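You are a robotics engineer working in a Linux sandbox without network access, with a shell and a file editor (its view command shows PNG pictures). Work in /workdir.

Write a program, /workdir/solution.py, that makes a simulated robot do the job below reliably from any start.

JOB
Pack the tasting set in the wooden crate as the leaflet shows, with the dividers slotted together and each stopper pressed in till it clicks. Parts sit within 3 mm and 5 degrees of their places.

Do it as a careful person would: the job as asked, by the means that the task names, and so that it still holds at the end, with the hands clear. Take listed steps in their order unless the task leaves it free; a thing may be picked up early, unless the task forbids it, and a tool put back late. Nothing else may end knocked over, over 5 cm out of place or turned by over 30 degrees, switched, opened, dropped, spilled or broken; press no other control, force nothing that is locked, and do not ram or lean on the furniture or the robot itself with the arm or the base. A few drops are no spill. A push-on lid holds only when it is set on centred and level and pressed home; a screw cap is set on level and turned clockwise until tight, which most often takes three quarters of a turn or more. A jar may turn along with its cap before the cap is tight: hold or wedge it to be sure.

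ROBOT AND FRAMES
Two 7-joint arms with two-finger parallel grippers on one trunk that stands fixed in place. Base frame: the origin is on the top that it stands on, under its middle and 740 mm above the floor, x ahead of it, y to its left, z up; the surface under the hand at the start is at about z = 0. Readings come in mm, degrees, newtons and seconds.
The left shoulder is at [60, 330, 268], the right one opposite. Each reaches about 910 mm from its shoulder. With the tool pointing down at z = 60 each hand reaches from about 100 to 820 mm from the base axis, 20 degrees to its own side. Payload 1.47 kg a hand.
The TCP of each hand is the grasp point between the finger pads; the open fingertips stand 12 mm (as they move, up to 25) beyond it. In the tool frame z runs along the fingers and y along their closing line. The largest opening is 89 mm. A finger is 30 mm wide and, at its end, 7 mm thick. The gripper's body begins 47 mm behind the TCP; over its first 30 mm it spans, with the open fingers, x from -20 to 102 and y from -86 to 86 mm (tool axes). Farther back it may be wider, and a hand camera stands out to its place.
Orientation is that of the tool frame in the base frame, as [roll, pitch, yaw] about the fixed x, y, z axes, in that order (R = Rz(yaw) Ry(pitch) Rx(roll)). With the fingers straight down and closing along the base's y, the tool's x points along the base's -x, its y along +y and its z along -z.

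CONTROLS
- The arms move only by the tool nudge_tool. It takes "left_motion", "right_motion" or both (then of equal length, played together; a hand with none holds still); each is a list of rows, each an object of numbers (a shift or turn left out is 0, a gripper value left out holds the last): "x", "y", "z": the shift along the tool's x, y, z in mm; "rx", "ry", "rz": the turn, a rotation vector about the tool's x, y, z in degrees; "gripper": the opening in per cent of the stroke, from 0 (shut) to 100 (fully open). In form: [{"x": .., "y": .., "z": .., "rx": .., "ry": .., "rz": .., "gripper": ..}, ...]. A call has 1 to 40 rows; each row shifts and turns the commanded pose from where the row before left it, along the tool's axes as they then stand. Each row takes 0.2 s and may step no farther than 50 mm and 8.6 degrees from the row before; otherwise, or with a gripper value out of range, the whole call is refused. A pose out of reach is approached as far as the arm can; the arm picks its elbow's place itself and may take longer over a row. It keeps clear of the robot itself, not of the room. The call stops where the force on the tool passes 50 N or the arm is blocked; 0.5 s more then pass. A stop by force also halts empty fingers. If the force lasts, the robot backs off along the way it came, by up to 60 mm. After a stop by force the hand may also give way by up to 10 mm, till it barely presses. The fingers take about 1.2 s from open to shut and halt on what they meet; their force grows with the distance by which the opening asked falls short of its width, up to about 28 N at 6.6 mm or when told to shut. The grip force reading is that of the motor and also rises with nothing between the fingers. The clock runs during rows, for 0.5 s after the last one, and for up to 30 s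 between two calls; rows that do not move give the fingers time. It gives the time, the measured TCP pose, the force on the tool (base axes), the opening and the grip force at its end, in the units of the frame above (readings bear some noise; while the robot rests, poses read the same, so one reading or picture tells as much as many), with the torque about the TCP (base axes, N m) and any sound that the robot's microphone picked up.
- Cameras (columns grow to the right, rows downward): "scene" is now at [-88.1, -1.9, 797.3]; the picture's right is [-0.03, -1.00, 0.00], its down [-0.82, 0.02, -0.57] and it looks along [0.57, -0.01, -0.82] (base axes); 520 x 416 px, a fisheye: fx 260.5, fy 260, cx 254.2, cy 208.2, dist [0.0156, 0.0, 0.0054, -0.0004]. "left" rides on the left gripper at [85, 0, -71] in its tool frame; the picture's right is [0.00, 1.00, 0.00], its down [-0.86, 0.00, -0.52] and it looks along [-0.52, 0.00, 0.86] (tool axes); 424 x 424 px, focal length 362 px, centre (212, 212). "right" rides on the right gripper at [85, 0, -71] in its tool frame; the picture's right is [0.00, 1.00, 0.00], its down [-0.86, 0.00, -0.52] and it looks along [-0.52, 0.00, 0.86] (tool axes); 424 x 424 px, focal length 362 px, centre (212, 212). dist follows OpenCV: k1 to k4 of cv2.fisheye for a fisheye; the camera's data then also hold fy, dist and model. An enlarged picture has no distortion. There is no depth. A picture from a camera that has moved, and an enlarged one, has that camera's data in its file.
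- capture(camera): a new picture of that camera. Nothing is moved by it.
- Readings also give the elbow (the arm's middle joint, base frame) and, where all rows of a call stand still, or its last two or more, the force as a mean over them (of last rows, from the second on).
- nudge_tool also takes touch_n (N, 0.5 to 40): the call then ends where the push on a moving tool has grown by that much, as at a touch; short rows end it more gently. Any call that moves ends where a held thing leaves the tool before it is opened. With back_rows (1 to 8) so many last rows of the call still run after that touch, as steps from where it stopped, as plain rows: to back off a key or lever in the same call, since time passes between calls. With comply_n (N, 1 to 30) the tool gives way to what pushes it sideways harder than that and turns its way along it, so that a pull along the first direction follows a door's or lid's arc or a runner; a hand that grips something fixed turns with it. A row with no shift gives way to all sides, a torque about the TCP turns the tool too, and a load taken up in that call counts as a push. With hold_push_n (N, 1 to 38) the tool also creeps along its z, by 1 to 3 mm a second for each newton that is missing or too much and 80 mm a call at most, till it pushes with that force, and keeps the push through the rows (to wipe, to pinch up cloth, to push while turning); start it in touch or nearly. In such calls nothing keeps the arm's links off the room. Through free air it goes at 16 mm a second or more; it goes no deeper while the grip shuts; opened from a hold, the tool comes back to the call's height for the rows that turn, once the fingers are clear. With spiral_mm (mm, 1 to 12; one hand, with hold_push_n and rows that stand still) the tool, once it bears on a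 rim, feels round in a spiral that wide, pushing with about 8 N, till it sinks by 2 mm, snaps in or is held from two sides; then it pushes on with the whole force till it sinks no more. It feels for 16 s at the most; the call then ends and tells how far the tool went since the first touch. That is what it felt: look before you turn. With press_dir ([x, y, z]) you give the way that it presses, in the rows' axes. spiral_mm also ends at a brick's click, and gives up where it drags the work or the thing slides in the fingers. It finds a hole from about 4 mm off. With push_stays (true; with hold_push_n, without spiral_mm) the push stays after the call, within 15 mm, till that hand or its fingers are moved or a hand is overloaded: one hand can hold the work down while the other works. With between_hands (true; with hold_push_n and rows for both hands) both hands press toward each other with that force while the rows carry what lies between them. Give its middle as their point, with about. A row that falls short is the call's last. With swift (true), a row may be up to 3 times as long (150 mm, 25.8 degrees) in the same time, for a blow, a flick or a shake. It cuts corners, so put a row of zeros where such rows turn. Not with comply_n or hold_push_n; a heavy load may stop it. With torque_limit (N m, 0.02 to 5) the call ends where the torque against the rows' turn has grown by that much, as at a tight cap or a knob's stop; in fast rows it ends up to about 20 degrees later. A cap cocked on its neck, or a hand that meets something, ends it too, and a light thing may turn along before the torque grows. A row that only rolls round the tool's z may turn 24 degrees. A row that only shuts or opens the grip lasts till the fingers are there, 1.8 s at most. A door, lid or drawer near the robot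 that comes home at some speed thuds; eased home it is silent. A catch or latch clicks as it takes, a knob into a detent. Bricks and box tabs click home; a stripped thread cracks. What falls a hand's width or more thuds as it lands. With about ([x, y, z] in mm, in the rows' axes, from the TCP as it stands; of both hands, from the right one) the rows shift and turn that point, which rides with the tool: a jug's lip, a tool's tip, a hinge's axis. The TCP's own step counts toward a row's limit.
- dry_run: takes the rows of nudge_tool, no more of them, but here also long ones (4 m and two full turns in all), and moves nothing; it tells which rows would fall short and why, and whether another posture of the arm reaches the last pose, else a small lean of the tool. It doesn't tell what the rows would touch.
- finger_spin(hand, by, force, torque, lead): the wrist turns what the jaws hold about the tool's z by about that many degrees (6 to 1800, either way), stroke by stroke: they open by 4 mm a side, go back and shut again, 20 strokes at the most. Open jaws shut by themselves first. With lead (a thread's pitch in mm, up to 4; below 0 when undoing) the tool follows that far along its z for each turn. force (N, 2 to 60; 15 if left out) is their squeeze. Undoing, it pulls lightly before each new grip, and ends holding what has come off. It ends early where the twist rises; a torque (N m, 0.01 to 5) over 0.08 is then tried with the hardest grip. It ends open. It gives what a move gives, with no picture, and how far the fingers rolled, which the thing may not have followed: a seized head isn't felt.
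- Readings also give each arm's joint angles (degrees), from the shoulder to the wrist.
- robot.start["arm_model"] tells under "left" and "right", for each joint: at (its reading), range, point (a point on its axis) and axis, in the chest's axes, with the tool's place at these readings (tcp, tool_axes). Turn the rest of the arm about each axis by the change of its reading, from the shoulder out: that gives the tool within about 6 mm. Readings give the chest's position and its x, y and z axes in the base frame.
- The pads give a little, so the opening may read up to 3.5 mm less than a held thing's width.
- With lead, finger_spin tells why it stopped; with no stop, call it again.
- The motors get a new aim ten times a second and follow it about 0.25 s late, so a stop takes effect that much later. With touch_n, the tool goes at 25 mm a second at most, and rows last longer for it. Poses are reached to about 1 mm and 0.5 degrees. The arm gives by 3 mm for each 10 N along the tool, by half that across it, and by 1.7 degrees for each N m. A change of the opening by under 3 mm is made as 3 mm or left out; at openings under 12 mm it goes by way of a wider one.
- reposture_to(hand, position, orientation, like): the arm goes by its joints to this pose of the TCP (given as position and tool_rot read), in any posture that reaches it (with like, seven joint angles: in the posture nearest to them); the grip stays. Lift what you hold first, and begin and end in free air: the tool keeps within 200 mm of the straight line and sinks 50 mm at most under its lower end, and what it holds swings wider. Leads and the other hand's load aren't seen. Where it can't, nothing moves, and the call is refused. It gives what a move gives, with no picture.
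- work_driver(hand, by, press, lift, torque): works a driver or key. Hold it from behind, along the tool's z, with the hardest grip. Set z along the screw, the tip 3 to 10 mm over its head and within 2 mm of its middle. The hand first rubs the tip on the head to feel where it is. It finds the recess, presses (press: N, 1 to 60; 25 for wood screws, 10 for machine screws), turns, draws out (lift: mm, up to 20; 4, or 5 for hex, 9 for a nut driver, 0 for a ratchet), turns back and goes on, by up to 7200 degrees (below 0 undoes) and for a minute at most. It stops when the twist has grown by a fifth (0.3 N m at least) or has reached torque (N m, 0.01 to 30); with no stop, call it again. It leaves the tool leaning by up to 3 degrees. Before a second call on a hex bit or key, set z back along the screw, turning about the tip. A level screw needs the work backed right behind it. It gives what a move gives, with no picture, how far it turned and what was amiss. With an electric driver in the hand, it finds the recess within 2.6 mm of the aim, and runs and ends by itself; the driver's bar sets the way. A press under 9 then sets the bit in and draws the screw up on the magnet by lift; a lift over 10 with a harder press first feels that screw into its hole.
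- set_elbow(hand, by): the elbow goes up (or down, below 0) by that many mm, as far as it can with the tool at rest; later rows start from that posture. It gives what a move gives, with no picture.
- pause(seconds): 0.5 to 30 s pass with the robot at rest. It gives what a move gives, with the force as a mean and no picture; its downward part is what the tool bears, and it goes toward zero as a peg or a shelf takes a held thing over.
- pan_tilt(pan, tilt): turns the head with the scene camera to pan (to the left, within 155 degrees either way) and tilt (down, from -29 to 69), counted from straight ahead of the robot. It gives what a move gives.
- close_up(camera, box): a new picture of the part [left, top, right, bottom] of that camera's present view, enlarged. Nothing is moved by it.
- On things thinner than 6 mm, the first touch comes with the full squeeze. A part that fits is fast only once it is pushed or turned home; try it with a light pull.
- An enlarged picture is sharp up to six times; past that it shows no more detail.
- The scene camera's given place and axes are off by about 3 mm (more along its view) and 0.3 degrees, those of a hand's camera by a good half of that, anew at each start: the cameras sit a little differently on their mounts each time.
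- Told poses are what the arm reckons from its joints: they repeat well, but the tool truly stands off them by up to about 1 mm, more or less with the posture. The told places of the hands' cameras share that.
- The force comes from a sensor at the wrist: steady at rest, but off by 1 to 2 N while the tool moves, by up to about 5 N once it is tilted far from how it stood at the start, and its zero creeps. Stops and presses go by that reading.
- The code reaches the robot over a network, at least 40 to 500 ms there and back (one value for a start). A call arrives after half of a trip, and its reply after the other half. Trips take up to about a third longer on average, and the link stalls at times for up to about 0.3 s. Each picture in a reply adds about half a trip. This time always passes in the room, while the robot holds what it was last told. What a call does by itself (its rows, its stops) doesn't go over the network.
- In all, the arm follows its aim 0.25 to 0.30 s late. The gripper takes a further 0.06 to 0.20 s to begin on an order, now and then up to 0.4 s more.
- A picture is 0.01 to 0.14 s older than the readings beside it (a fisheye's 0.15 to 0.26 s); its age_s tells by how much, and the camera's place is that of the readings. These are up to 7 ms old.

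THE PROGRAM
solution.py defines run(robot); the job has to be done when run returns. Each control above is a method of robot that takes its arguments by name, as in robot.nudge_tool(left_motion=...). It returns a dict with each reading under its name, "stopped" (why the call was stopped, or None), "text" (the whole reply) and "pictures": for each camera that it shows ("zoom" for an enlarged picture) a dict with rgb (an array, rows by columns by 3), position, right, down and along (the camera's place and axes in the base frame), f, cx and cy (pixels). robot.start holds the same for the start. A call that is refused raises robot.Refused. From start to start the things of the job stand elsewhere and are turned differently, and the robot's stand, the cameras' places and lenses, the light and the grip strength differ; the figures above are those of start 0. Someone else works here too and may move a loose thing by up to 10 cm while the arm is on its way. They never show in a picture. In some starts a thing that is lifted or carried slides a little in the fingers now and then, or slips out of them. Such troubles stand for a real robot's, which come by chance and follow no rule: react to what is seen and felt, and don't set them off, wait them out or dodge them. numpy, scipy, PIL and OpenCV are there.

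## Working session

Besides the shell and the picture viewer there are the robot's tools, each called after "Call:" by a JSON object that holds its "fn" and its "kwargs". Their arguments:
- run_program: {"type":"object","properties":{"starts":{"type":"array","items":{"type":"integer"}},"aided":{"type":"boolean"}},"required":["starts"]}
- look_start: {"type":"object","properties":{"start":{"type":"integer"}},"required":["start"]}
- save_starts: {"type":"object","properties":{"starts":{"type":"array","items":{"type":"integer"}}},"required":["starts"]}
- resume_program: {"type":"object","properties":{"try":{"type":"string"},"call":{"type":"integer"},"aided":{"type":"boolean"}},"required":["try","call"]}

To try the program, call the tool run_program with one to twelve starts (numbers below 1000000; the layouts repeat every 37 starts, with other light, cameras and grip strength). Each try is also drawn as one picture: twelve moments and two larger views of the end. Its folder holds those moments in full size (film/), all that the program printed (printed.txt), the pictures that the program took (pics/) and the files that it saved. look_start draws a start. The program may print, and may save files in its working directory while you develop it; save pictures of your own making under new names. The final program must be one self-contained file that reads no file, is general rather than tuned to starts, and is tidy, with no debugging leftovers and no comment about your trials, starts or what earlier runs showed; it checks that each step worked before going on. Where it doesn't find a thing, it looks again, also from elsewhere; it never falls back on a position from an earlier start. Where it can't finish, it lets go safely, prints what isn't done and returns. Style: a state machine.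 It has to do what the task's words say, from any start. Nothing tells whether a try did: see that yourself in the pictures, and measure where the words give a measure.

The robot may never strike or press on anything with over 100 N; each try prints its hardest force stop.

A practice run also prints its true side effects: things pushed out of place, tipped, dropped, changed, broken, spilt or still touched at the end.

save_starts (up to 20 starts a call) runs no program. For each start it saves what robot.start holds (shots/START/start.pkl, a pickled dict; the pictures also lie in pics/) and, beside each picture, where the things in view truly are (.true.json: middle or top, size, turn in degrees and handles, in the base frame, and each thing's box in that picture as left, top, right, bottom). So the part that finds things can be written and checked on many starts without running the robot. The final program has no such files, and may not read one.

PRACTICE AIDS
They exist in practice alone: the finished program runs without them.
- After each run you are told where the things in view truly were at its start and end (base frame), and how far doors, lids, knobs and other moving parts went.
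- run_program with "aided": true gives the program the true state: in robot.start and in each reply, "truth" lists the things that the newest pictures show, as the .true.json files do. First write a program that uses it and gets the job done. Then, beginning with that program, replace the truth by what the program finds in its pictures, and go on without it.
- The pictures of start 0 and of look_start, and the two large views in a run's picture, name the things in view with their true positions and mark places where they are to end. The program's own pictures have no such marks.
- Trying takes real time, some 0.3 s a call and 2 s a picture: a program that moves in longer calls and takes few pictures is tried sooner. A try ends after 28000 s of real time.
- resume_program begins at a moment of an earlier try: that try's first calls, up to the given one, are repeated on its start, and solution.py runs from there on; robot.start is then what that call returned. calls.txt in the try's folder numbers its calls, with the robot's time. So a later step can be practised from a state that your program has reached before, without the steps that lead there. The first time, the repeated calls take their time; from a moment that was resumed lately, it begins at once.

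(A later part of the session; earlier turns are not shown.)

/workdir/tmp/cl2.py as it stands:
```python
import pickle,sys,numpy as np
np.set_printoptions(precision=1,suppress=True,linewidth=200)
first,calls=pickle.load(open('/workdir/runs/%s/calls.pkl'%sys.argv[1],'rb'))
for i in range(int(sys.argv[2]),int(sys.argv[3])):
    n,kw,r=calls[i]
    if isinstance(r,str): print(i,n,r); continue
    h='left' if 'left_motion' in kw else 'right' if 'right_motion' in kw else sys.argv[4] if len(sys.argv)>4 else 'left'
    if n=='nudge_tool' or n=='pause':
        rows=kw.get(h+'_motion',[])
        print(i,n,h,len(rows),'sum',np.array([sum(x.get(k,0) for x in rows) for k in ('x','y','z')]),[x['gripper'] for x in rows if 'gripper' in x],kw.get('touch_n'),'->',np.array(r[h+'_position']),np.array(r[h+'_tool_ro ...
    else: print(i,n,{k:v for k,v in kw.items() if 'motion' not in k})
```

```bash
cd /workdir; sed -n 1,430p src/j_job.py
```

```text
# ---------------------------------------------------------------- the job

def camera_pose(x, y, z, yaw, dip):
    """The tool pose with the hand's camera at this place, looking that way (in degrees)."""
    R = tool_down(rad(yaw), rad(dip) - CAMERA_DIP)
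    return Pose(np.array([x, y, z]) - R @ CAMERA_AT, R)


PARKED = {"left": Pose(np.array([-130.0, 750, 330]), tool_down(rad(30))),
          "right": Pose(np.array([150.0, -760, 350]), tool_down(rad(-150)))}
HEAD_POSES = [(-3, 62), (-15, 55), (12, 68)]
TOURS = [[camera_pose(*row) for row in rows] for rows in (
    [(220, -600, 430, 90, 65), (620, -330, 430, 180, 68), (540, -20, 430, 180, 72), (330, 130, 430, 180, 68),
     (330, -130, 430, 180, 68), (400, -420, 430, 180, 72)],
    [(480, -560, 430, 120, 66), (330, -330, 430, -10, 64), (330, -20, 430, -20, 62), (260, 230, 430, -90, 62),
     (200, -120, 430, -110, 64)])]
SWING_HEIGHT = 290.0    # the arm changes its posture no lower than this
BERTH = 30.0            # is given to the other arm, as a moving hand cuts corners
CRATE_FIT = 0.25        # the score of a crate that is really there
CENTRED = 2.0           # a solid farther than this from its place is set in again
SEARCH = 1.6 * np.array([0 * X, 0 * X, X, -X, Y, -Y])    # how the aim is varied when a thing doesn't go in
MOST_TROUBLES, MOST_TRIES, MOST_STATES = 25, 24, 1200


class Job:
    """The state machine. Each state is a method that gives the next one."""

    def __init__(self, robot):
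        self.robot, self.world, self.arms = robot, World(), Arms(robot)
        self.eyes, self.planner = Eyes(robot, self.arms), Planner(self.world, self.arms)
        self.hand = None        # the one at work; the other is parked
        self.plan = None
        self.place = None       # where in the crate the plan leads, if it does
        self.grasp = None       # how a thing is held, if one is
        self.waiting = None     # and how the other hand holds it, during a hand-over
        self.strays = []        # dividers, where they were lost or found fallen
        self.exit = None        # the pose to back off to, while the fingers are among things
        self.views = []         # of the whole table, from the last survey
        self.tries = Counter()
        self.troubles = 0
        self.reviewed = self.crate_doubted = False

    def run(self):
        state = self.begin
        for _ in range(MOST_STATES):
            try:
                state = state()
            except (Trouble, self.robot.Refused) as trouble:
                print(f"Trouble in state {state.__name__}: {trouble}")
                self.troubles += 1
                state = self.recover if self.troubles < MOST_TROUBLES else None
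            if state is None:
                break
        self.finish()

    # ------------------------------------------------------------ moving

    def load(self, gap=0.0):
        """The balls of the hand at work, at least that far open, and of what it holds."""
        held = [balls(self.grasp.thing.skin()[::2], 1.0)] if self.grasp else []
        return np.vstack([hand_balls(max(self.arms.gap(self.hand), gap)), *held])

    def try_travel(self, pose, q=None, gap=None, floor=None):
        """Go to a pose, over all that is on the table; tells whether there was a way."""
        hand, arms = self.hand, self.arms
        load = self.load(gap or 0)
        if q is None:
            q = posture(hand, pose.p, pose.R)[0]
        if is_flipped(q) != is_flipped(arms.joints(hand)) and not self.flip_wrist(q, gap):
            return False
        for attempt in range(2):
            path = self.planner.route(hand, pose, q, load, floor or self.world.skyline()) or self.planner.route(hand, pose, q, load, RIM + 8)
            hindrance = arms.hindrance(hand, path) if path else "no route"
            if not hindrance:
                arms.move(hand, path, 35.0 if self.grasp else 45.0, gap=gap)
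                arms.raise_elbow(hand, q)
                arms.reach(hand, pose)
                arms.rest()
                return True
            if attempt or is_flipped(q) or "no clear posture" in hindrance:
                return False
            high = arms.tool(hand).at_height(max(arms.tool(hand).p[2], SWING_HEIGHT))
            if not arms.hindrance(hand, [high]):
                arms.move(hand, [high])
            if arms.tool(hand).p[2] > 0.5 * SWING_HEIGHT:
                arms.reposture(hand, posture(hand, high.p, high.R)[0])

    def flip_wrist(self, q, gap):
        """Flip the wrist, or flip it back, as that posture has it: high up, and well away from the shoulder."""
        hand = self.hand
        near = Pose(*forward(hand, q if is_flipped(q) else self.arms.joints(hand))[:2])
        x, y, _ = near.p - shoulder(hand)
        outward = heading(np.clip(math.atan2(y, x), -rad(45), rad(45)))
        for twist, (reach, rise) in product((180, 120, 240), ((300, 0), (360, 50))):
            high = Pose(shoulder(hand) + reach * outward, tool_down(near.yaw + rad(twist))).at_height(SWING_HEIGHT + rise)
            (first, short), (second, also_short) = (posture(hand, high.p, high.R, is_flipped(q) == after) for after in (False, True))
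            if max(short, also_short) < 1 and is_flipped(second) == is_flipped(q) != is_flipped(first):
                if self.try_travel(high, first, gap) and self.arms.reposture(hand, second):
                    return True
        return False

    def work_free(self):
        """Leave a pose from which no route leads on: as far up as it goes, if need be aslant and with the tool turned."""
        hand, tool = self.hand, self.arms.tool(self.hand)
        outward, load = unit((tool.p - shoulder(hand)) * [1, 1, 0]), self.load()
        for rise, aside, twist in product((140, 70, 20), (0, 90, -90, 180), (0, 30, -30)):
            shift = min(rise, SWING_HEIGHT + 50 - tool.p[2]) * Z + 70 * about_z(rad(aside)) @ outward
            goal = Pose(tool.p + shift, about_z(rad(twist)) @ tool.R)
            room = [self.world.clearance(*carried(load, pose.p, pose.R)) for pose in map(tool.towards, [goal] * 8, np.linspace(0, 1, 8))]
            if min(room) > min(room[0], 8) - 1 and not self.arms.hindrance(hand, [goal]):
                self.arms.move(hand, [goal], 18.0)
                return

    def travel(self, pose, q=None, gap=None, floor=None):
        if not self.try_travel(pose, q, gap, floor):
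            raise Trouble("no way leads there")

    def park(self, floor=None):
        q = posture(self.hand, PARKED[self.hand].p, PARKED[self.hand].R)[0]
        way = PARKED[self.hand], q, None if self.grasp else STROKE, floor
        if not self.try_travel(*way):
            self.work_free()
            self.travel(*way)
        if np.abs(self.arms.joints(self.hand) - q).max() > rad(20):
            self.arms.reposture(self.hand, q)

    def use(self, hand):
        if self.hand not in (None, hand):
            self.park()
        self.hand = hand

    def approach(self, station, gap=None):
        """Go to a station's backed-off pose; tells whether the arm got there and can go on in."""
        if (self.try_travel(station.above, station.q, gap)
                and not self.arms.hindrance(self.hand, [station.pose, station.pose.shifted(-8 * Z)])):
            return True
        self.planner.failed[self.hand] += [station.pose] * 2
        return False

    def is_at(self, pose):
        tool = self.arms.tool(self.hand)
        return dist(tool.p, pose.p) < 14 and tool.angle_to(pose) < rad(18)

    def go_in(self, station, pose, touch=5.0):
        """Go from a station's backed-off pose to a pose on its way; tells whether something was felt before."""
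        hand, arms = self.hand, self.arms
        arms.reach(hand, station.above)
        self.exit = station.above
        return arms.move(hand, [pose], 10.0, touch) or arms.reach(hand, pose, touch)

    def feel_along(self, way, length, touch):
        """Go that way till something is felt, and ease off; gives how far the tool went."""
        hand, arms = self.hand, self.arms
        start, unloaded = arms.tool(hand), arms.force(hand)
        if arms.move(hand, [start.shifted(length * way)], 2.0, touch):
            arms.rest()
        gone, push = (arms.tool(hand).p - start.p) @ way, (unloaded - arms.force(hand)) @ way
        if push > 2:
            arms.shift(hand, [(1 - push) / GIVE * way])
        return gone

    def sink_to(self, z, touch):
        """Feel straight down; gives how far above the height z the tool was stopped."""
        height = self.arms.tool(self.hand).p[2] - z
        return height - self.feel_along(-Z, height + 7, touch)

    def lower(self, station, sink, touch=4.0):
        """Go down till something is felt, about sink below a station; gives how far above that it was."""
        z = station.pose.p[2] - sink
        if self.go_in(station, station.pose.shifted(7 * Z), touch):
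            return self.arms.tool(self.hand).p[2] - z
        return self.sink_to(z, touch)

    def back_off(self):
        if self.exit is not None:
            self.arms.move(self.hand, [self.exit], 18.0)
            self.arms.reach(self.hand, self.exit)
            self.arms.rest()
            self.exit = None

    def let_go(self):
        grasp, self.grasp = self.grasp, None
        self.arms.grip(self.hand, max(grasp.opening - 2, 0))
        self.back_off()

    def change_hands(self):
        """Go on with the other hand, while this one stays where it is."""
        hand, arms = self.hand, self.arms
        load = [balls(self.grasp.thing.moved(arms.tool(hand)).skin())] if self.grasp else []
        self.world.other_arm = np.vstack([limb_balls(hand, arms.joints(hand), arms.gap(hand)), *load]) + [0, 0, 0, BERTH]
        self.hand, self.grasp, self.waiting = OTHER[hand], self.waiting, self.grasp

    # ------------------------------------------------------------ looking

    def shots_from(self, poses):
        shots = [self.eyes.shoot(self.hand) for pose in poses if self.try_travel(pose, gap=STROKE)]
        if not shots:
            raise Trouble("the camera can't be brought there")
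        return shots

    def views_around(self, point, half, count):
        """Close views of a point from different sides, one after the other."""
        tried, taken = [], []
        while len(taken) < count and (pose := self.planner.viewpoint(self.hand, point, tried, taken)):
            tried.append(pose)
            if self.try_travel(pose, gap=STROKE):
                taken.append(pose)
                yield self.eyes.look(self.hand, point, half)

    def close_views(self, solid):
        return list(self.views_around(solid.p, 4 * solid.shape.half, 3))

    def identify(self, views, sure, region=TABLE):
        """Find the solids that are still to be packed, beyond those that are sure."""
        world = self.world
        for view in views:
            view.hide(world.leaflet.out([x * X + up * LEAFLET_UP for x in (-200, 200) for up in (15, LEAFLET_LENGTH)]))
        finder = Finder(views, world.ground, region)
        for solid in world.contents() + sure:
            finder.explain(solid)
        world.loose = list(sure)
        for colour in (*reversed(COLOURS), "brown"):
            world.loose += finder.find([shape for shape, tint in world.unseen().elements() if tint == colour], colour)

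    def find_near(self, solid):
        """Find a solid that was left lying, and may have rolled."""
        count = len(self.world.loose)
        self.identify(self.close_views(solid), self.world.loose, (solid.p[:2] - 100, solid.p[:2] + 100))
        if len(self.world.loose) == count:
            raise Trouble(f"the {solid} has rolled away")

    def check_free(self, view, point, but=None):
        """Make sure that no unknown glass or bottle stands near a point."""
        finder = Finder([view], self.world.ground, (point[:2] - 90, point[:2] + 90))
        for solid in self.world.loose + self.world.contents() + [but] * (but is not None):
            finder.explain(solid, 6.0)
        for colour in COLOURS:
            for stranger in finder.next([GLASS, BOTTLE], colour).values():
                if stranger.fit > GOOD_FIT and showing(view, stranger)[0] > 0.6:
                    raise Trouble(f"a {stranger} has been put near by")

    def find_again(self, thing):
        """Fit a thing anew, from the hand that is about to take it."""
        view = self.eyes.look(self.hand)
        if isinstance(thing, Divider) and thing.fallen:
            views = self.world.hide_known_edges([view, self.eyes.look("scene", thing.middle, 170)], thing)
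            seen, value = fit_fallen(views, thing, 2 * np.eye(3)[:2], rad(1) * Z[None])
            if value < FALLEN_FIT:
                raise Trouble(f"the fallen {thing} isn't seen where it was")
            return seen
        if isinstance(thing, Divider):
            (near, value), (far, far_value) = (fit_divider([one], thing) for one in (view, self.eyes.look("scene", thing.p, 170)))
            if max(value, far_value) < DIVIDER_FIT:
                raise Trouble(f"the {thing} isn't seen where it was")
            along = np.median(near.pose.into([thing.p, near.p, far.p])[:, 0])
            return replace(near, pose=near.pose.shifted(along * near.pose.R[:, 0])) if value > DIVIDER_FIT else thing
        views = [self.eyes.look(self.hand, thing.p, 40)] if thing.shape is STOPPER else [view]
        seen, value = track(views, thing, self.world.ground)
        if value < SEEN_FIT:
            seen, value = track([self.eyes.look("scene", thing.p, 110)], thing, self.world.ground)
            if value < SEEN_FIT or dist(seen.p, thing.p) > 3:
                self.planner.failed[self.hand].append(self.plan.pick.pose)
                raise Trouble(f"the {thing} isn't seen where it was")
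            seen = thing
        self.check_free(view, thing.p, seen)
        return seen

    def sight_grasp(self, view):
        """See whether the held solid has slid down between the pads or turned there; one view hardly tells its distance."""
        tool, thing = self.arms.tool(self.hand), self.grasp.thing
        if abs(self.arms.gap(self.hand) - self.grasp.width) > min(5, 0.6 * self.grasp.width):
            raise Trouble(f"the {thing} is no longer held as it was")
        if isinstance(thing, Solid):
            solid, (x, y, z) = thing.moved(tool), tool.R.T
            views = [self.eyes.look(self.hand, solid.p, 28)] if solid.shape is STOPPER else [view]
            pads = tool.out((tip_reach(self.grasp.width) - 8) * Z)
            best, top = solid, fit_solid(views, solid, 0.6 * tool.R.T, rad(1) * y)[1]
            for shift, swing, lead in ((5 * unit(y[2] * y - Z), [], 0.12), ([2 * x, 2 * z], rad(10) * y, 0.25)):
                seen, value = fit_solid(views, solid, shift, swing, (4.0, 2.0, 0.7), pivot=pads)
                if dist(seen.along(-seen.shape.half), solid.along(-solid.shape.half)) < 3:
                    top = max(top, value)
                elif value > max(top + lead, GOOD_FIT):
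                    best, top = seen, value
            self.grasp = replace(self.grasp, thing=best.moved(tool.inverse()))

    def crate_views(self, views):
        """The views, without what lies over the crate."""
        things = self.world.contents() + ([self.grasp.thing.moved(self.arms.tool(self.hand))] if self.grasp else [])
        views = [copy(view) for view in views]
        for view in views:
            view.free = view.free.copy()
            for thing in things:
                skin = thing.skin()
                view.hide(skin[skin[:, 2] > RIM - 5])
        return views

    def sight_crate(self, view):
        """Fit the crate anew; tells whether it is where it was. If it seems not to be, the arm makes way for a clear look."""
        world, edges = self.world, grid_edges(self.world.seated)
        near, scene = self.crate_views([view, self.eyes.look("scene", world.crate.p, 250)])
        clearest = scene if scene.sees(world.crate.out(edges[:, :3])).mean() > 0.15 else near
        crate, value = fit_crate([clearest], world.crate, edges=edges)
        if value < CRATE_FIT or dist(crate.p, world.crate.p) > 4:
            if self.crate_doubted:      # a clear look has only just confirmed it
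                self.crate_doubted = False
                return True
            self.park(RIM + 2 * BOTTLE.half)
            crate, value = find_crate([self.eyes.look("scene", world.crate.p, 300)])
            if value < CRATE_FIT:
                raise Trouble("the crate can't be seen")
            self.crate_doubted, world.crate = dist(crate.p, world.crate.p) < 3, crate
            return False
        if clearest is scene and near.sees(crate.out(edges[:, :3])).mean() > 0.2:
            trust = 0.25 if self.grasp and isinstance(self.grasp.thing, Divider) else 1.0      # it hides much
            crate = crate.towards(fit_crate([near], crate, (3, 1.5, 0.8), edges)[0], trust)
        self.crate_doubted, world.crate = False, crate
        return True

    def sight_packed(self, views, place):
        """The solid in a place of the crate, in the crate's frame, if it shows. A stopper tells where its bottle is."""
        world = self.world
        solid = world.packed.get(place, place).moved(world.crate)
        shown = stopper_on(solid, place in world.pressed) if place in world.corked else solid
        seen, value = fit_solid(views, shown, 3 * np.eye(3)[:2], [], (0.8, 0.7), RIM, samples=250)
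        if value > SEEN_FIT and dist(world.crate.into(seen.p)[:2], place.p[:2]) < 9:
            return replace(solid, p=solid.p + seen.p - shown.p).moved(world.crate.inverse())
        return None

    def measure(self, view, place):
        if self.grasp:
            view.hide(self.grasp.thing.moved(self.arms.tool(self.hand)).skin())
        self.world.packed[place] = self.sight_packed([view], place) or self.world.packed[place]

    def inspect(self, place):
        """Measure a solid in the crate from the hand that stands over it."""
        view, self.reviewed = self.eyes.look(self.hand), False
        self.sight_crate(view)
        self.measure(view, place)

    def is_centred(self, place):
        return dist(self.world.packed[place].p, place.p) < CENTRED or self.tries["centre", place] > 3

    # ------------------------------------------------------------ states: taking stock

    def begin(self):
        for hand in SIDE:
            self.hand = hand
            self.park(275.0)
        self.hand = None
        return self.survey

    def survey(self):
        """Find the crate and what stands around it with the scene camera."""
        world, eyes = self.world, self.eyes
        self.use(None)
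        for pan, tilt in HEAD_POSES:
            eyes.turn_head(pan, tilt)
            scene = eyes.calibrate([eyes.shoot("scene", np.array([320.0, y, 0]), 350) for y in (230, -240)])
            (world.crate, crate_fit), (world.mat, mat_fit) = find_crate(scene), find_mat(scene)
            if crate_fit > CRATE_FIT and mat_fit > 0.1:
                break
        else:
            raise Trouble("the crate can't be found")
        world.leaflet = find_leaflet(scene, world.mat)[0]
        self.use("right")
        views = eyes.calibrate(self.shots_from(TOURS[0]))
        world.mat = fit_mat(views, world.mat)[0]
        world.crate = fit_crate(self.crate_views(views), world.crate, (5, 2.5, 0.8), grid_edges(world.seated))[0]
        if eyes.correction is None:
            eyes.correction = register(scene, world.crate, world.mat)
            for view in scene:
                view.pose = eyes.correction @ view.pose
        self.views = views + scene
        world.leaflet, world.stand = find_leaflet(self.views, world.mat)[0], find_stand(self.views, world.mat)[0]
        cloth = find_cloth(self.views)
        world.cloth = cKDTree(cloth) if len(cloth) else None
        return self.take_stock

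    def take_stock(self):
        """Find the bottles, stoppers and glasses; look closer at doubtful ones, and from elsewhere for missing ones."""
        world, views, inspected = self.world, self.views, []
        for place in world.places_for(Solid(STOPPER, "brown", Z, Z)):      # a stopper may have slipped into a bottle
            stopper, value = fit_solid(views, stopper_on(world.packed[place].moved(world.crate)), np.eye(3)[:2], [])
            if value > GOOD_FIT and self.tries["press", place] < 2:
                world.corked.add(place)
        known = [solid for solid in world.loose if solid.fit > GOOD_FIT]
        fits = [track(views, solid, world.ground) for solid in known]
        sure = [seen for solid, (seen, value) in zip(known, fits) if value > GOOD_FIT and dist(seen.p, solid.p) < 2]
        self.identify(views, sure)
        for place in BOTTLE_PLACES + GLASS_PLACES:      # and another thing into its cell
            if place not in world.packed and (place.shape, place.colour) in world.unseen() and not world.free_seats():
                seen = self.sight_packed(views, place)
                if seen and all(dist(solid.p, world.crate.out(seen.p)) > 20 for solid in world.loose):
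                    world.packed[place] = seen
        if world.unseen():
            views += [self.eyes.develop(shot) for shot in self.shots_from(TOURS[1])]
            self.identify(views, sure)
        for _ in range(2):
            doubtful = [solid for solid in world.loose if solid not in sure and (solid.shape is STOPPER or solid.fit < GOOD_FIT)
                        and all(dist(solid.p, other.p) > 20 for other in inspected)]
            if doubtful:
                for solid in sorted(doubtful, key=lambda solid: solid.p[1]):
                    views += self.close_views(solid)
                inspected += doubtful
                doubtful += [solid for solid in world.loose for other in doubtful      # and what they may be mixed up with
                             if solid.colour == other.colour and solid.shape is not other.shape]
                self.identify(views, [solid for solid in world.loose if solid not in doubtful])
        for solid in list(world.loose):
            for place in world.places_for(solid):
                if solid.tilt < rad(10) and dist(world.crate.into(solid.p), place.p) < 10:
                    world.loose.remove(solid)
                    world.packed[place] = replace(place, p=np.append(world.crate.into(solid.p)[:2], place.p[2]))
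        self.reviewed = False
        return self.find_rack if world.free_seats() else self.choose

    def find_rack(self):
        """Find the dividers in the rack. One that is missing there may have slipped into its seat."""
        world = self.world
        self.use("left")
        x, y, _ = world.mat.out(RACK_AT)
        views = [self.eyes.look("scene", np.array([x, y, 30]), 220)]
        views += self.eyes.calibrate(self.shots_from([camera_pose(x, y - 125, 275, 90, 62), camera_pose(x - 110, y, 300, 10, 66)]))
        world.rack = find_rails(views, world.mat)
        world.dividers = find_dividers(views, world.rack, [seat.length for seat in world.free_seats()])
        if not world.missing_lengths():
            return self.choose
        self.park()
        view = self.eyes.look("scene", world.crate.p, 220)
```

```bash
cd /workdir; sed -n 431,860p src/j_job.py
```

```text
        for seat in world.free_seats():
            if shows_seated(view, seat.moved(world.crate)) and self.tries["tamp", seat] < 3:
                self.place = seat
                return self.tamp_divider
        return self.find_fallen

    def find_fallen(self):
        """Look for a divider that has left the rack: where one was last lost or seen, and from the rack to the crate."""
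        world, length, searched, fits = self.world, self.world.missing_lengths()[0], [], []
        for pose in [stray.pose for stray in self.strays[:-4:-1]] + [world.rack.towards(world.crate, part) for part in (0, 0.5, 1)]:
            point = np.append(pose.p[:2], 30)
            if all(dist(point, other) > 60 for other in searched) and all(value < 2 * FALLEN_FIT for _, value in fits):
                views = world.hide_known_edges([self.eyes.look("scene", point, 220), *self.views_around(point, 190, 3)])
                fits.append(search_fallen(views, Divider(length, pose), world.support_distance, self.troubles))
                searched.append(point)
        divider, value = max(fits, key=lambda fit: fit[1])
        if value < max(FALLEN_FIT, (1.75 - 0.25 * self.tries["search"]) * FALLEN_FIT):     # a doubtful one only after more looks
            self.tries["search"] += 1
            raise Trouble("a divider can't be found")
        world.dividers.append(divider)
        if value > 2 * FALLEN_FIT:
            self.strays.append(divider)
        return self.choose

    # ------------------------------------------------------------ states: choosing

    def goal(self, place, thing):
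        """Where the held thing is brought for a place, and how far it then still goes down."""
        crate = self.world.crate
        if isinstance(thing, Divider):
            return replace(place, pose=crate @ place.pose.shifted(48 * Z)), 48.0
        sink = 10.0 if thing.shape is STOPPER else 1.0
        bottle = place if self.tries["seat", place] % 3 == 1 else self.world.packed.get(place)
        goal = (stopper_on(bottle) if thing.shape is STOPPER else place).moved(crate)
        return replace(goal, p=goal.p + sink * Z), sink

    def choose(self):
        """Plan the leaflet's next step."""
        world = self.world
        if seats := world.free_seats():
            options = [(divider, seat) for divider in world.dividers for seat in seats if divider.length == seat.length == seats[0].length]
            options.sort(key=lambda option: (not option[0].fallen,
                                             sum(dist(option[0].p, other.p) < 1.3 * RACK_PITCH for other in world.dividers),
                                             *(dist(p, shoulder("left")) for p in (option[0].p, world.crate.out(option[1].p)))))
            return self.plan_for(options)
        for place in world.packed:
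            if place in world.corked - world.pressed and self.tries["press", place] < 8:
                self.place = place
                return self.press_stopper
            if not self.is_centred(place):
                self.place = place
                return self.centre
        for shape in (BOTTLE, STOPPER, GLASS):
            options = [(solid, place) for solid in world.loose if solid.shape is shape
                       for place in [place for place in world.places_for(solid) if self.tries["take", place, shape] < MOST_TRIES][:1]]
            if options:
                options.sort(key=lambda option: (option[0].tilt > rad(10), dist(option[0].p, world.crate.p)))
                return self.plan_for(options)
        return None if self.reviewed else self.review

    def plan_for(self, options):
        """Take the first of these things that can be brought to its place, or nearer to it; else clear the way to one."""
        for thing, place in options:
            goal = self.goal(place, thing)[0]
            plan = self.planner.best_plan(thing, [(0, [goal])] + self.planner.resting_goals(thing))
            if plan is None and isinstance(thing, Divider) and thing.fallen:
                plan = self.planner.rescue_plan(thing, goal)
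            if plan:
                self.plan, self.place = plan, place if plan.put.target is goal else None
                self.tries["take", place, getattr(thing, "shape", None)] += 1
                return self.take
        for thing, place in options:
            if self.tries["drag", place] < 3:
                self.plan, self.place = self.planner.shift_plan(thing, self.goal(place, thing)[0]), None
                if self.plan:
                    self.tries["drag", place] += 1
                    return self.take
        for thing, place in options:
            for other in sorted(self.world.loose, key=lambda other: dist(other.p, thing.p))[1:4]:
                plan = dist(other.p, thing.p) < 170 and self.planner.best_plan(other, self.planner.resting_goals(other, thing))
                if plan and self.tries["clear", thing] < 3:
                    self.plan, self.place = plan, None
                    self.tries["clear", thing] += 1
                    return self.take
        for thing, place in options:
            self.tries["take", place, getattr(thing, "shape", None)] += MOST_TRIES // 3
        self.planner.failed = {hand: [] for hand in SIDE}
        raise Trouble("nothing of this step can be reached")

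    # ------------------------------------------------------------ states: moving a thing

    def take(self):
        plan, arms, world = self.plan, self.arms, self.world
        self.use(plan.hand)
        if not self.approach(plan.pick, plan.grasp.opening):
            return self.choose
        things = world.dividers if isinstance(plan.pick.target, Divider) else world.loose
        index = things.index(plan.pick.target)
        things[index] = thing = self.find_again(plan.pick.target)
        pick = plan.pick = self.planner.station(self.hand, [thing], plan.grasp, thing, 0.0, slanted=True)
        if pick is None:
            return self.choose
        if not self.is_at(pick.above):
            return self.take
        del things[index]
        if plan.grasp.width == 0:
            return self.push
        self.seize(pick, plan.grasp)
        if isinstance(thing, Divider):
            self.exit = pick.pose.shifted(BACK_OFF * Z)
        if plan.dragged:
            return self.drag
        self.back_off()
        self.sight_grasp(self.eyes.look(self.hand))
        return self.hand_over if plan.handed else self.carry

    def seize(self, pick, grasp):
        """Go in and shut the fingers. For the edges of a divider, the fingertips go on down to what it lies on."""
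        arms, thing = self.arms, pick.target
        if self.go_in(pick, pick.pose, 2.5 if grasp.edgewise else 5.0):
            arms.shift(self.hand, [6 * unit(pick.way)])
            if dist(arms.tool(self.hand).p, pick.pose.p) > 4:
                self.planner.failed[self.hand].append(pick.pose)
                raise Trouble(f"the fingers met something on their way to the {thing}")
        if grasp.edgewise:
            self.feel_along(pick.pose.R[:, 2], 6.0, 2.5)
        arms.grip(self.hand, 0)
        gap = arms.gap(self.hand)
        if gap < 1 or abs(gap - grasp.width + 0.7) > (6.0 if grasp.edgewise or self.waiting else 2.5):
            arms.grip(self.hand, grasp.opening)
            self.planner.failed[self.hand].append(pick.pose)
            raise Trouble(f"the fingers didn't get hold of the {thing}")
        aside = (arms.tool(self.hand).into(thing.p) - grasp.thing.p) * [1, 0, 1]
        self.grasp = replace(grasp, thing=grasp.thing.moved(Pose(aside, np.eye(3))), width=grasp.width if self.waiting else gap)

    def hand_over(self):
        """Hold a divider out, and have the other hand take it by its top."""
        arms, eyes, giver = self.arms, self.eyes, self.hand
        meeting = self.planner.meeting(giver, is_flipped(arms.joints(giver)), self.grasp)
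        if meeting is None:
            raise Trouble("the hands can't meet")
        give, take = meeting
        self.travel(give.pose, give.q)
        self.sight_grasp(None)
        divider, grasp = self.grasp.thing.moved(arms.tool(giver)), divider_grasp(self.grasp.thing.length)
        self.change_hands()
        if not self.approach(take, grasp.opening):
            raise Trouble("the hands can't meet")
        views = [eyes.look(giver), eyes.look(self.hand), eyes.look("scene", divider.middle, 170)]
        seen, value = fit_fallen(views, divider, 2 * np.eye(3), arms.tool(giver).R.T * [[rad(2)], [rad(3)], [rad(1)]])
        if value < FALLEN_FIT / 3:
            raise Trouble(f"the {divider} isn't seen in the hand")
        pose = seen.pose @ take.target.pose.inverse() @ take.pose
        self.seize(replace(take, target=seen, pose=pose), grasp)
        self.plan = Plan(self.hand, grasp, self.plan.put, self.plan.put)
        self.change_hands()
        self.exit = give.above
        self.let_go()
        self.change_hands()
        return self.withdraw

    def withdraw(self):
        """End a hand-over: one hand leaves after the other, till only the one that holds the divider is at work."""
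        self.back_off()
        self.park()
        self.change_hands()
        if self.waiting:
            return self.withdraw
        self.world.other_arm = None
        return self.recover if self.plan.handed or not self.grasp else self.carry

    def put_station(self):
        goal = self.goal(self.place, self.grasp.thing)[0] if self.place else self.plan.put.target
        station = self.planner.station(self.hand, [goal], self.grasp, None, 0.0)
        if station is None:
            raise Trouble(f"the {self.grasp.thing} can't be put there as it is held")
        aside = about_z(station.pose.yaw) @ SEARCH[self.tries["seat", self.place] % len(SEARCH)]
        return replace(station, pose=station.pose.shifted(aside))

    def carry(self):
        """Bring the held thing over its goal, and make sure of both."""
        thing = self.grasp.thing
        put = self.put_station()
        if not self.approach(put):
            return self.carry
        view = self.eyes.look(self.hand)
        self.sight_grasp(view)
        if self.place is None:
            self.check_free(view, put.target.p, self.grasp.thing.moved(self.arms.tool(self.hand)))
        elif not self.sight_crate(view):
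            return self.carry
        elif self.place in self.world.packed:
            self.measure(view, self.place)
        self.plan.put = self.put_station()
        if not self.is_at(self.plan.put.above):
            return self.carry
        if self.place is None:
            return self.set_down
        return self.seat_divider if isinstance(thing, Divider) else self.seat_stopper if thing.shape is STOPPER else self.seat_solid

    def seat(self, tolerance, touch, eases=0):
        """Lower the held thing into its place and let go. Where it catches, press a little and give way to the side."""
        hand, arms, put = self.hand, self.arms, self.plan.put
        sink, unloaded = self.goal(self.place, self.grasp.thing)[1], arms.force(hand)
        height = self.lower(put, sink, touch)
        for _ in range(eases):
            if height > tolerance:
                arms.shift(hand, [-4 * Z])
                arms.shift(hand, [((arms.force(hand) - unloaded) / [2.5, 2.5, GIVE]).clip([-2, -2, 0], [2, 2, 4])])
                height = self.sink_to(put.pose.p[2] - sink, touch)
        if height < tolerance:
            self.let_go()
            return True
        self.back_off()
        if height > DIVIDER_HEIGHT + 10:
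            raise Trouble(f"something is in the way of the {self.grasp.thing}")
        self.tries["seat", self.place] += 1
        if self.tries["seat", self.place] % len(SEARCH) == 0:
            self.tries["take", self.place, getattr(self.grasp.thing, "shape", None)] += MOST_TRIES // 4
            raise Trouble(f"the {self.grasp.thing} doesn't go in")
        return False

    def seat_divider(self):
        return self.tamp_divider if self.seat(12, 5.0, 4) else self.carry

    def seat_solid(self):
        if not self.seat(12, 3.0):
            return self.carry
        self.world.packed[self.place] = self.place
        self.tries["seat", self.place] = 0
        self.inspect(self.place)
        return self.choose

    def seat_stopper(self):
        if not self.seat(6, 3.0):
            return self.carry
        self.world.corked.add(self.place)
        return self.choose

    def set_down(self):
        """Leave the held thing on the table, to take it anew."""
        world, put = self.world, self.plan.put
        thing = put.target
        if isinstance(thing, Divider):
            self.lower(put, 0.0)
            self.let_go()
            return self.survey
        drop = thing.lowest - world.ground(thing.p[None])[0]
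        early = self.lower(put, drop) > drop + (6 if thing.tilt < rad(10) or thing.shape is STOPPER else 3.5)
        self.tries["land"] = self.tries["land"] + 1 if early else 0
        if self.tries["land"] % 2:
            self.planner.failed[self.hand].append(put.pose)
            raise Trouble(f"the {thing} lands on something")
        self.let_go()
        if early:       # at a second spot too: it has turned in the fingers
            return self.survey
        thing = replace(thing, p=thing.p - drop * Z)
        if thing.tilt < rad(10):
            world.loose.append(thing)
        else:
            self.find_near(thing)
        return self.choose

    def drag(self):
        """Draw a held solid along the table, bearing a little of its weight."""
        self.sweep(2.0)
        solid = self.grasp.thing.moved(self.arms.tool(self.hand))
        self.let_go()
        self.find_near(solid)
        return self.choose

    def push(self):
        """Push a fallen divider along with shut fingers."""
        pick = self.plan.pick
        self.planner.failed[self.hand].append(pick.pose)
        if self.go_in(pick, pick.pose, 2.5):
            self.arms.shift(self.hand, [2 * Z])
        self.sweep(0.0)
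        self.strays.append(self.plan.grasp.thing.moved(self.arms.tool(self.hand)))
        self.back_off()
        return self.find_rack

    def sweep(self, lift):
        """Move the tool along the table as far as the plan says, or till something is felt."""
        arms, plan = self.arms, self.plan
        start = arms.tool(self.hand).shifted(lift * Z)
        path = [start, start.shifted((plan.put.pose.p - plan.pick.pose.p) * [1, 1, 0])]
        if not arms.hindrance(self.hand, path):
            arms.move(self.hand, path, 8.0, 8.0)
        self.exit = arms.tool(self.hand).shifted(BACK_OFF * plan.pick.way)

    def centre(self):
        """Lift a solid that stands off the middle of its cell just clear of the floor, and shift it."""
        world, arms, place = self.world, self.arms, self.place
        self.tries["centre", place] += 1
        plan = self.plan = self.planner.best_plan(world.packed[place].moved(world.crate), [(0, [place.moved(world.crate)])])
        if plan is None:
            return self.choose
        self.use(plan.hand)
        if not self.approach(plan.pick, plan.grasp.opening):
            return self.choose
        self.inspect(place)
        solid = world.packed[place].moved(world.crate)
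        plan.pick = self.planner.station(self.hand, [solid], plan.grasp, solid, 0.0)
        if self.is_centred(place) or plan.pick is None or not self.is_at(plan.pick.above):
            return self.choose
        self.seize(plan.pick, plan.grasp)
        tool = arms.tool(self.hand)
        goal = tool.shifted(world.crate.out(place.p) - tool.out(self.grasp.thing.p)).at_height(tool.p[2])
        arms.move(self.hand, [tool.shifted(4 * Z)], 4.0)
        arms.reach(self.hand, goal.shifted(4 * Z), 4.0)
        self.sink_to(goal.p[2], 3.0)
        self.exit = goal.shifted(BACK_OFF * Z)
        self.let_go()
        self.inspect(place)
        return self.choose

    # ------------------------------------------------------------ states: pressing

    def feel_top(self, top, touch):
        """Come down on a point with shut fingers; gives how far above it they were stopped."""
        station = self.planner.press_station(self.hand, top)
        if station is None:
            raise Trouble("the fingers can't be brought there")
        if not self.is_at(station.above):
            self.travel(station.above, station.q)
        self.arms.grip(self.hand, 0)
        return self.lower(station, 0.0, touch)

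    def tamp_divider(self):
        """Press a divider home, and feel that its top is level with the rim."""
        world = self.world
        self.tries["tamp", self.place] += 1
        top = world.crate.out(self.place.pose.out(DIVIDER_HEIGHT * Z))
        height = self.feel_top(top, 9.0)
        self.back_off()
        if abs(height) > 2.5:
            raise Trouble(f"the {self.place} isn't in its seat")
        world.seated.append(self.place)
        return self.find_rack if world.missing_lengths() or any(other.fallen for other in world.dividers) else self.choose

    def press_stopper(self):
        """Press in small steps till it clicks, while keeping the fingers from dragging the bottle."""
        world, arms = self.world, self.arms
        self.tries["press", self.place] += 1
        self.use(self.hand or "right")
        stopper = stopper_on(world.packed[self.place].moved(world.crate))
        station = self.planner.press_station(self.hand, stopper.along(STOPPER.half))
        self.travel(station.above, station.q, 40.0)
        self.inspect(self.place)
        stopper, unloaded = stopper_on(world.packed[self.place].moved(world.crate)), arms.force(self.hand)
        if self.feel_top(stopper.along(STOPPER.half), 3.0) < -4:
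            world.corked.remove(self.place)
            raise Trouble("the stopper isn't on its bottle")
        shifts, clicked = [], False
        while not clicked and (push := arms.force(self.hand) - unloaded)[2] < 36 and len(shifts) < 16:
            shifts.append((push / 3).clip(-1, 1) * [1, 1, 0] - 2.5 * Z)
            arms.shift(self.hand, shifts[-1:])
            clicked = "snap" in arms.readings["text"] or "click" in arms.readings["text"]
        arms.shift(self.hand, [-shift for shift in reversed(shifts)])
        self.back_off()
        if clicked:
            world.pressed.add(self.place)
        self.arms.grip(self.hand, 40.0)
        self.inspect(self.place)
        return self.choose

    # ------------------------------------------------------------ states: ending and recovering

    def review(self):
        """Look the crate over from several sides."""
        world = self.world
        self.use("right")
        views = []
        for view in self.views_around(world.crate.p + CRATE_HEIGHT * Z, 160, 3):
            self.sight_crate(view)
            view.pose = world.crate.inverse() @ view.pose
            views.append(view)
        for view in views:
            view.pose = world.crate @ view.pose
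        for place in list(world.packed):
            seen = self.sight_packed(views, place)
            if seen is None and place not in world.corked:
                del world.packed[place]
            elif seen and dist(seen.p, place.p) > CENTRED + 1:
                world.packed[place] = seen
        self.reviewed = True
        self.tries["review"] += 1
        return self.survey if world.unseen() and self.tries["review"] < 3 else self.choose

    def recover(self):
        """Get the fingers out, put down what they still hold, and look at everything anew."""
        arms = self.arms
        arms.rest()
        if self.grasp and isinstance(self.grasp.thing, Divider):
            self.strays.append(self.grasp.thing.moved(arms.tool(self.hand)))
        if self.grasp and arms.gap(self.hand) < 0.5 * self.grasp.width:
            self.grasp = None
        if self.world.other_arm is not None:
            return self.withdraw
        self.back_off()
        if self.grasp is None:
            return self.survey
        self.place = None
        self.plan.put = self.planner.refuge(self.hand, self.grasp, self.plan.pick)
        self.travel(self.plan.put.above, self.plan.put.q)
        return self.set_down

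    def finish(self):
        world = self.world
        try:
            while world.other_arm is not None:
                self.withdraw()
            if self.grasp:
                self.travel(self.plan.pick.above, self.plan.pick.q)
                self.lower(self.plan.pick, 0.0)
                self.let_go()
            self.back_off()
            self.use(None)
        except (Trouble, self.robot.Refused) as trouble:
            print(f"The hand could not be cleared: {trouble}")
        undone = ([f"{seat} not seated" for seat in DIVIDER_SEATS if seat not in world.seated]
                  + [f"{place} not packed" for place in BOTTLE_PLACES + GLASS_PLACES if place not in world.packed]
                  + [f"{place} not centred" for place, solid in world.packed.items() if dist(solid.p, place.p) > 3]
                  + [f"stopper of the {place} not clicked in" for place in BOTTLE_PLACES if place not in world.pressed])
        print("Not done: " + ", ".join(undone) if undone else "The tasting set is packed.")


def run(robot):
    Job(robot).run()
```

```bash
cd /workdir; awk -F/ '($1+0>=925 && $1+0<=975)' runs/040_start185/log.txt | cut -c1-260; python3 tmp/cl2.py 040_start185 935 962 right | cut -c1-220
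```

```text
927/1353   crate sight_crate [315.1 129.9] -89.6 q0.60 [array([316., 131.])]
927/1353   offset blue glass [-0.6 -0.4] q0.60 err [-0.8  0.3  0. ] tilt 0
927/1353 STATE choose cpu 54
927/1353   plan orange glass [  23.1 -165.7   30. ] ax [0.0, 0.0, 1.0] left b0 w44 c0/10/10 lean 0/0 way [0. 0. 1.] to orange glass [258.6  44.   46. ] ax [0.0, 0.0, 1.0]
927/1353 STATE take cpu 56
932/1367   REPOSTURE right
932/1367   NO ROUTE [-130.2  750.1  329.7] [  23.1 -165.7  141.2]
932/1367   NO ROUTE [-130.2  750.1  329.7] [  23.1 -165.7  141.2]
934/1369   REPOSTURE left
934/1369   NO ROUTE [-130.2  750.1  329.8] [  23.1 -165.7  141.2]
934/1369   NO ROUTE [-130.2  750.1  329.8] [  23.1 -165.7  141.2]
934/1369   NO WAY [  23.1 -165.7  141.2]
934/1369 STATE choose cpu 58
934/1369   plan orange glass [  23.1 -165.7   30. ] ax [0.0, 0.0, 1.0] right b-30 w44 c1/10/7 lean 30/30 way [0. 0. 1.] to orange glass [ 470. -325.   31.] ax [0.0, 0.0, 1.0]
934/1369 STATE take cpu 62
943/1390   drift right [-292.  -27.  -63.   -4.  -30.   24.   38.] [118. -31.   4. 161. -12.  77. -23.]
945/1390   fit track orange glass [  22.7 -165.1   30. ] ax [0.0, 0.0, 1.0] moved [-0.4  0.6  0. ] 0deg q0.54 err [-235.3 -323.1  -15. ] tilt 0
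949/1398   gap 43.5
953/1402 STATE carry cpu 62
953/1402   NO ROUTE [  15.2 -160.8  139.4] [ 462.9 -321.   139.9]
953/1402   NO ROUTE [  15.2 -160.8  139.4] [ 462.9 -321.   139.9]
956/1404 REFUSED reposture_to it found no way there; nothing moved
956/1404   NO ROUTE [  14.8 -160.4  289. ] [ 462.9 -321.   139.9]
956/1404   NO ROUTE [  14.8 -160.4  289. ] [ 462.9 -321.   139.9]
956/1404   NO WAY [ 462.9 -321.   139.9]
956/1404 STATE carry cpu 63
956/1404   NO ROUTE [  14.8 -160.4  289. ] [ 472.1 -332.8  139.9]
956/1404   NO ROUTE [  14.8 -160.4  289. ] [ 472.1 -332.8  139.9]
959/1410   REPOSTURE right
959/1410   NO ROUTE [  35.8 -328.8  389.1] [ 472.1 -332.8  139.9]
959/1410   NO ROUTE [  35.8 -328.8  389.1] [ 472.1 -332.8  139.9]
959/1410   NO WAY [ 472.1 -332.8  139.9]
959/1410 STATE carry cpu 64
959/1410   NO ROUTE [  35.8 -328.8  389.1] [ 475.8 -330.7  139.9]
959/1410   NO ROUTE [  35.8 -328.8  389.1] [ 475.8 -330.7  139.9]
960/1412    ['heard: crash, thud']
961/1413   REPOSTURE right
961/1413   NO ROUTE [  36.1 -329.1  388.8] [ 475.8 -330.7  139.9]
961/1413   NO ROUTE [  36.1 -329.1  388.8] [ 475.8 -330.7  139.9]
961/1413   NO WAY [ 475.8 -330.7  139.9]
961/1413 STATE carry cpu 65
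961/1413   NO ROUTE [  36.1 -329.1  388.8] [ 467.9 -332.9  139.9]
961/1413   NO ROUTE [  36.1 -329.1  388.8] [ 467.9 -332.9  139.9]
963/1416   REPOSTURE right
963/1416   NO ROUTE [  35.8 -329.   388.8] [ 467.9 -332.9  139.9]
963/1416   NO ROUTE [  35.8 -329.   388.8] [ 467.9 -332.9  139.9]
963/1416   NO WAY [ 467.9 -332.9  139.9]
963/1416 STATE carry cpu 66
963/1416   NO ROUTE [  35.8 -329.   388.8] [ 477.9 -327.1  139.9]
963/1416   NO ROUTE [  35.8 -329.   388.8] [ 477.9 -327.1  139.9]
965/1418   REPOSTURE right
965/1418   NO ROUTE [  35.8 -329.   388.8] [ 477.9 -327.1  139.9]
965/1418   NO ROUTE [  35.8 -329.   388.8] [ 477.9 -327.1  139.9]
965/1418   NO WAY [ 477.9 -327.1  139.9]
965/1418 STATE carry cpu 67
965/1418   NO ROUTE [  35.8 -329.   388.8] [ 465.9 -318.   139.9]
965/1418   NO ROUTE [  35.8 -329.   388.8] [ 465.9 -318.   139.9]
967/1421   REPOSTURE right
967/1421   NO ROUTE [  35.8 -329.   388.8] [ 465.9 -318.   139.9]
967/1421   NO ROUTE [  35.8 -329.   388.8] [ 465.9 -318.   139.9]
967/1421   NO WAY [ 465.9 -318.   139.9]
967/1421 STATE carry cpu 69
967/1421   NO ROUTE [  35.8 -329.   388.8] [ 477.8 -322.9  139.9]
967/1421   NO ROUTE [  35.8 -329.   388.8] [ 477.8 -322.9  139.9]
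969/1424   REPOSTURE right
969/1424   NO ROUTE [  35.8 -329.   388.8] [ 477.8 -322.9  139.9]
969/1424   NO ROUTE [  35.8 -329.   388.8] [ 477.8 -322.9  139.9]
969/1424   NO WAY [ 477.8 -322.9  139.9]
969/1424 STATE carry cpu 70
969/1424   NO ROUTE [  35.8 -329.   388.8] [ 475.7 -319.2  139.9]
969/1424   NO ROUTE [  35.8 -329.   388.8] [ 475.7 -319.2  139.9]
971/1427   REPOSTURE right
971/1427   NO ROUTE [  35.8 -329.   388.8] [ 475.7 -319.2  139.9]
971/1427   NO ROUTE [  35.8 -329.   388.8] [ 475.7 -319.2  139.9]
971/1427   NO WAY [ 475.7 -319.2  139.9]
971/1427 STATE carry cpu 71
971/1427   NO ROUTE [  35.8 -329.   388.8] [ 469.9 -316.9  139.9]
971/1427   NO ROUTE [  35.8 -329.   388.8] [ 469.9 -316.9  139.9]
973/1429   REPOSTURE right
973/1429   NO ROUTE [  35.8 -329.   388.8] [ 469.9 -316.9  139.9]
973/1429   NO ROUTE [  35.8 -329.   388.8] [ 469.9 -316.9  139.9]
973/1429   NO WAY [ 469.9 -316.9  139.9]
973/1429 STATE carry cpu 72
973/1429   NO ROUTE [  35.8 -329.   388.8] [ 464.3 -330.8  139.9]
973/1429   NO ROUTE [  35.8 -329.   388.8] [ 464.3 -330.8  139.9]
975/1432   REPOSTURE right
975/1432   NO ROUTE [  35.8 -329.   388.8] [ 464.3 -330.8  139.9]
975/1432   NO ROUTE [  35.8 -329.   388.8] [ 464.3 -330.8  139.9]
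975/1432   NO WAY [ 464.3 -330.8  139.9]
975/1432 STATE carry cpu 73
975/1432   NO ROUTE [  35.8 -329.   388.8] [ 472.1 -332.8  139.9]
975/1432   NO ROUTE [  35.8 -329.   388.8] [ 472.1 -332.8  139.9]
935 nudge_tool left 4 sum [-0. -0.  0.] [100.0] None -> [-130.2  750.1  329.8] [-179.9    0.2 -150. ] F [ 0.2 -0.1  0.1] gap 88.3 0.1 
936 pause right 0 sum [0 0 0] [] None -> [ 150.  -759.9  350.1] [179.9   0.1  30. ] F [ 0.1  0.5 -0.1] gap 88.8 0.0 
937 dry_run {}
938 nudge_tool right 40 sum [-752.3  -60.6  476.2] [np.float64(58.55855855855856)] None -> [ -29.7 -152.5  159.3] [178.5  33.5 168.4] F [0.2 0.9 0.5] gap 52.0 0.0 
939 nudge_tool right 6 sum [-29.3   4.9  41.1] [] None -> [  16.  -161.4  140.1] [180.   29.9 150.3] F [ 1.3  0.9 -0.2] gap 52.0 0.0 
940 set_elbow {'hand': 'right', 'by': 133.89384662497594}
941 nudge_tool right 2 sum [0.5 0.  0.9] [] None -> [  15.9 -161.6  139.6] [180.   29.9 150.3] F [1.3 0.6 0. ] gap 52.0 0.1 
942 pause right 0 sum [0 0 0] [] None -> [  15.9 -161.4  139.7] [180.   29.9 150.3] F [ 1.3  0.8 -0.2] gap 52.0 0.1 
943 dry_run {}
944 capture {'camera': 'right'}
945 nudge_tool right 2 sum [0.5 0.  0.9] [] None -> [  16.  -161.4  138.4] [180.   29.9 150.4] F [ 1.3  0.8 -0.1] gap 52.0 0.0 
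946 nudge_tool right 8 sum [34.4 -0.  59.8] [] 5.0 -> [  16.7 -161.1   69.7] [180.   29.9 150.3] F [1.3 1.1 0. ] gap 52.0 0.1 
947 nudge_tool right 2 sum [ 1.3 -0.5  0.4] [] 5.0 -> [  15.7 -161.1   68.8] [180.   29.9 150.3] F [1.3 1.  0.1] gap 52.0 0.0 
948 nudge_tool right 3 sum [0 0 0] [0.0] None -> [  15.7 -161.1   68.9] [180.   29.9 150.4] F [1.5 1.1 0.3] gap 43.5 27.2 
949 nudge_tool right 5 sum [-34.9   0.  -60.7] [] None -> [  15.2 -161.9  138.6] [180.   29.9 150.3] F [ 1.3  0.9 -1.1] gap 43.5 27.3 
950 nudge_tool right 2 sum [ 0.4  0.9 -0.2] [] None -> [  15.2 -160.7  139.4] [180.   29.9 150.3] F [ 1.3  1.  -1.2] gap 43.5 27.2 
951 pause right 0 sum [0 0 0] [] None -> [  15.2 -160.8  139.4] [180.   29.9 150.3] F [ 1.2  0.8 -1. ] gap 43.5 27.1 
952 capture {'camera': 'right'}
953 dry_run {}
954 nudge_tool right 5 sum [ -75.3    0.  -130.9] [] None -> [  14.8 -160.4  289. ] [180.   29.9 150.4] F [ 1.4  0.9 -1. ] gap 43.2 25.8 
955 reposture_to it found no way there; nothing moved
956 dry_run {}
957 nudge_tool right 2 sum [-0.5  0.  -0.9] [] None -> [  14.7 -160.6  290.8] [180.   29.8 150.3] F [ 1.4  0.9 -1. ] gap 43.2 26.0 
958 reposture_to {'hand': 'right', 'position': [14.799999999257246, -160.39999999921204, 290.00000000069247], 'like': [119.42575081975646, -38.97526855035, 3.696412575957381, 140.30496954181467, -11.913689752712061, 104.
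959 nudge_tool right 1 sum [0 0 0] [] None -> [  35.4 -329.   389.1] [178.9  29.8 -96.1] F [-2.6  1.1  0.2] gap 0.0 22.7 
960 reposture_to {'hand': 'right', 'position': [35.80000000089614, -328.80000000036296, 389.09999999954186], 'like': [-106.58405683116807, -62.60849545745006, 1.8812786172637652, 132.59693077613426, -7.113780365170556, 1
961 nudge_tool right 1 sum [0 0 0] [] None -> [  35.8 -329.   388.8] [178.8  29.9 -95.7] F [-2.3  1.3  0.3] gap 0.0 22.8 
```

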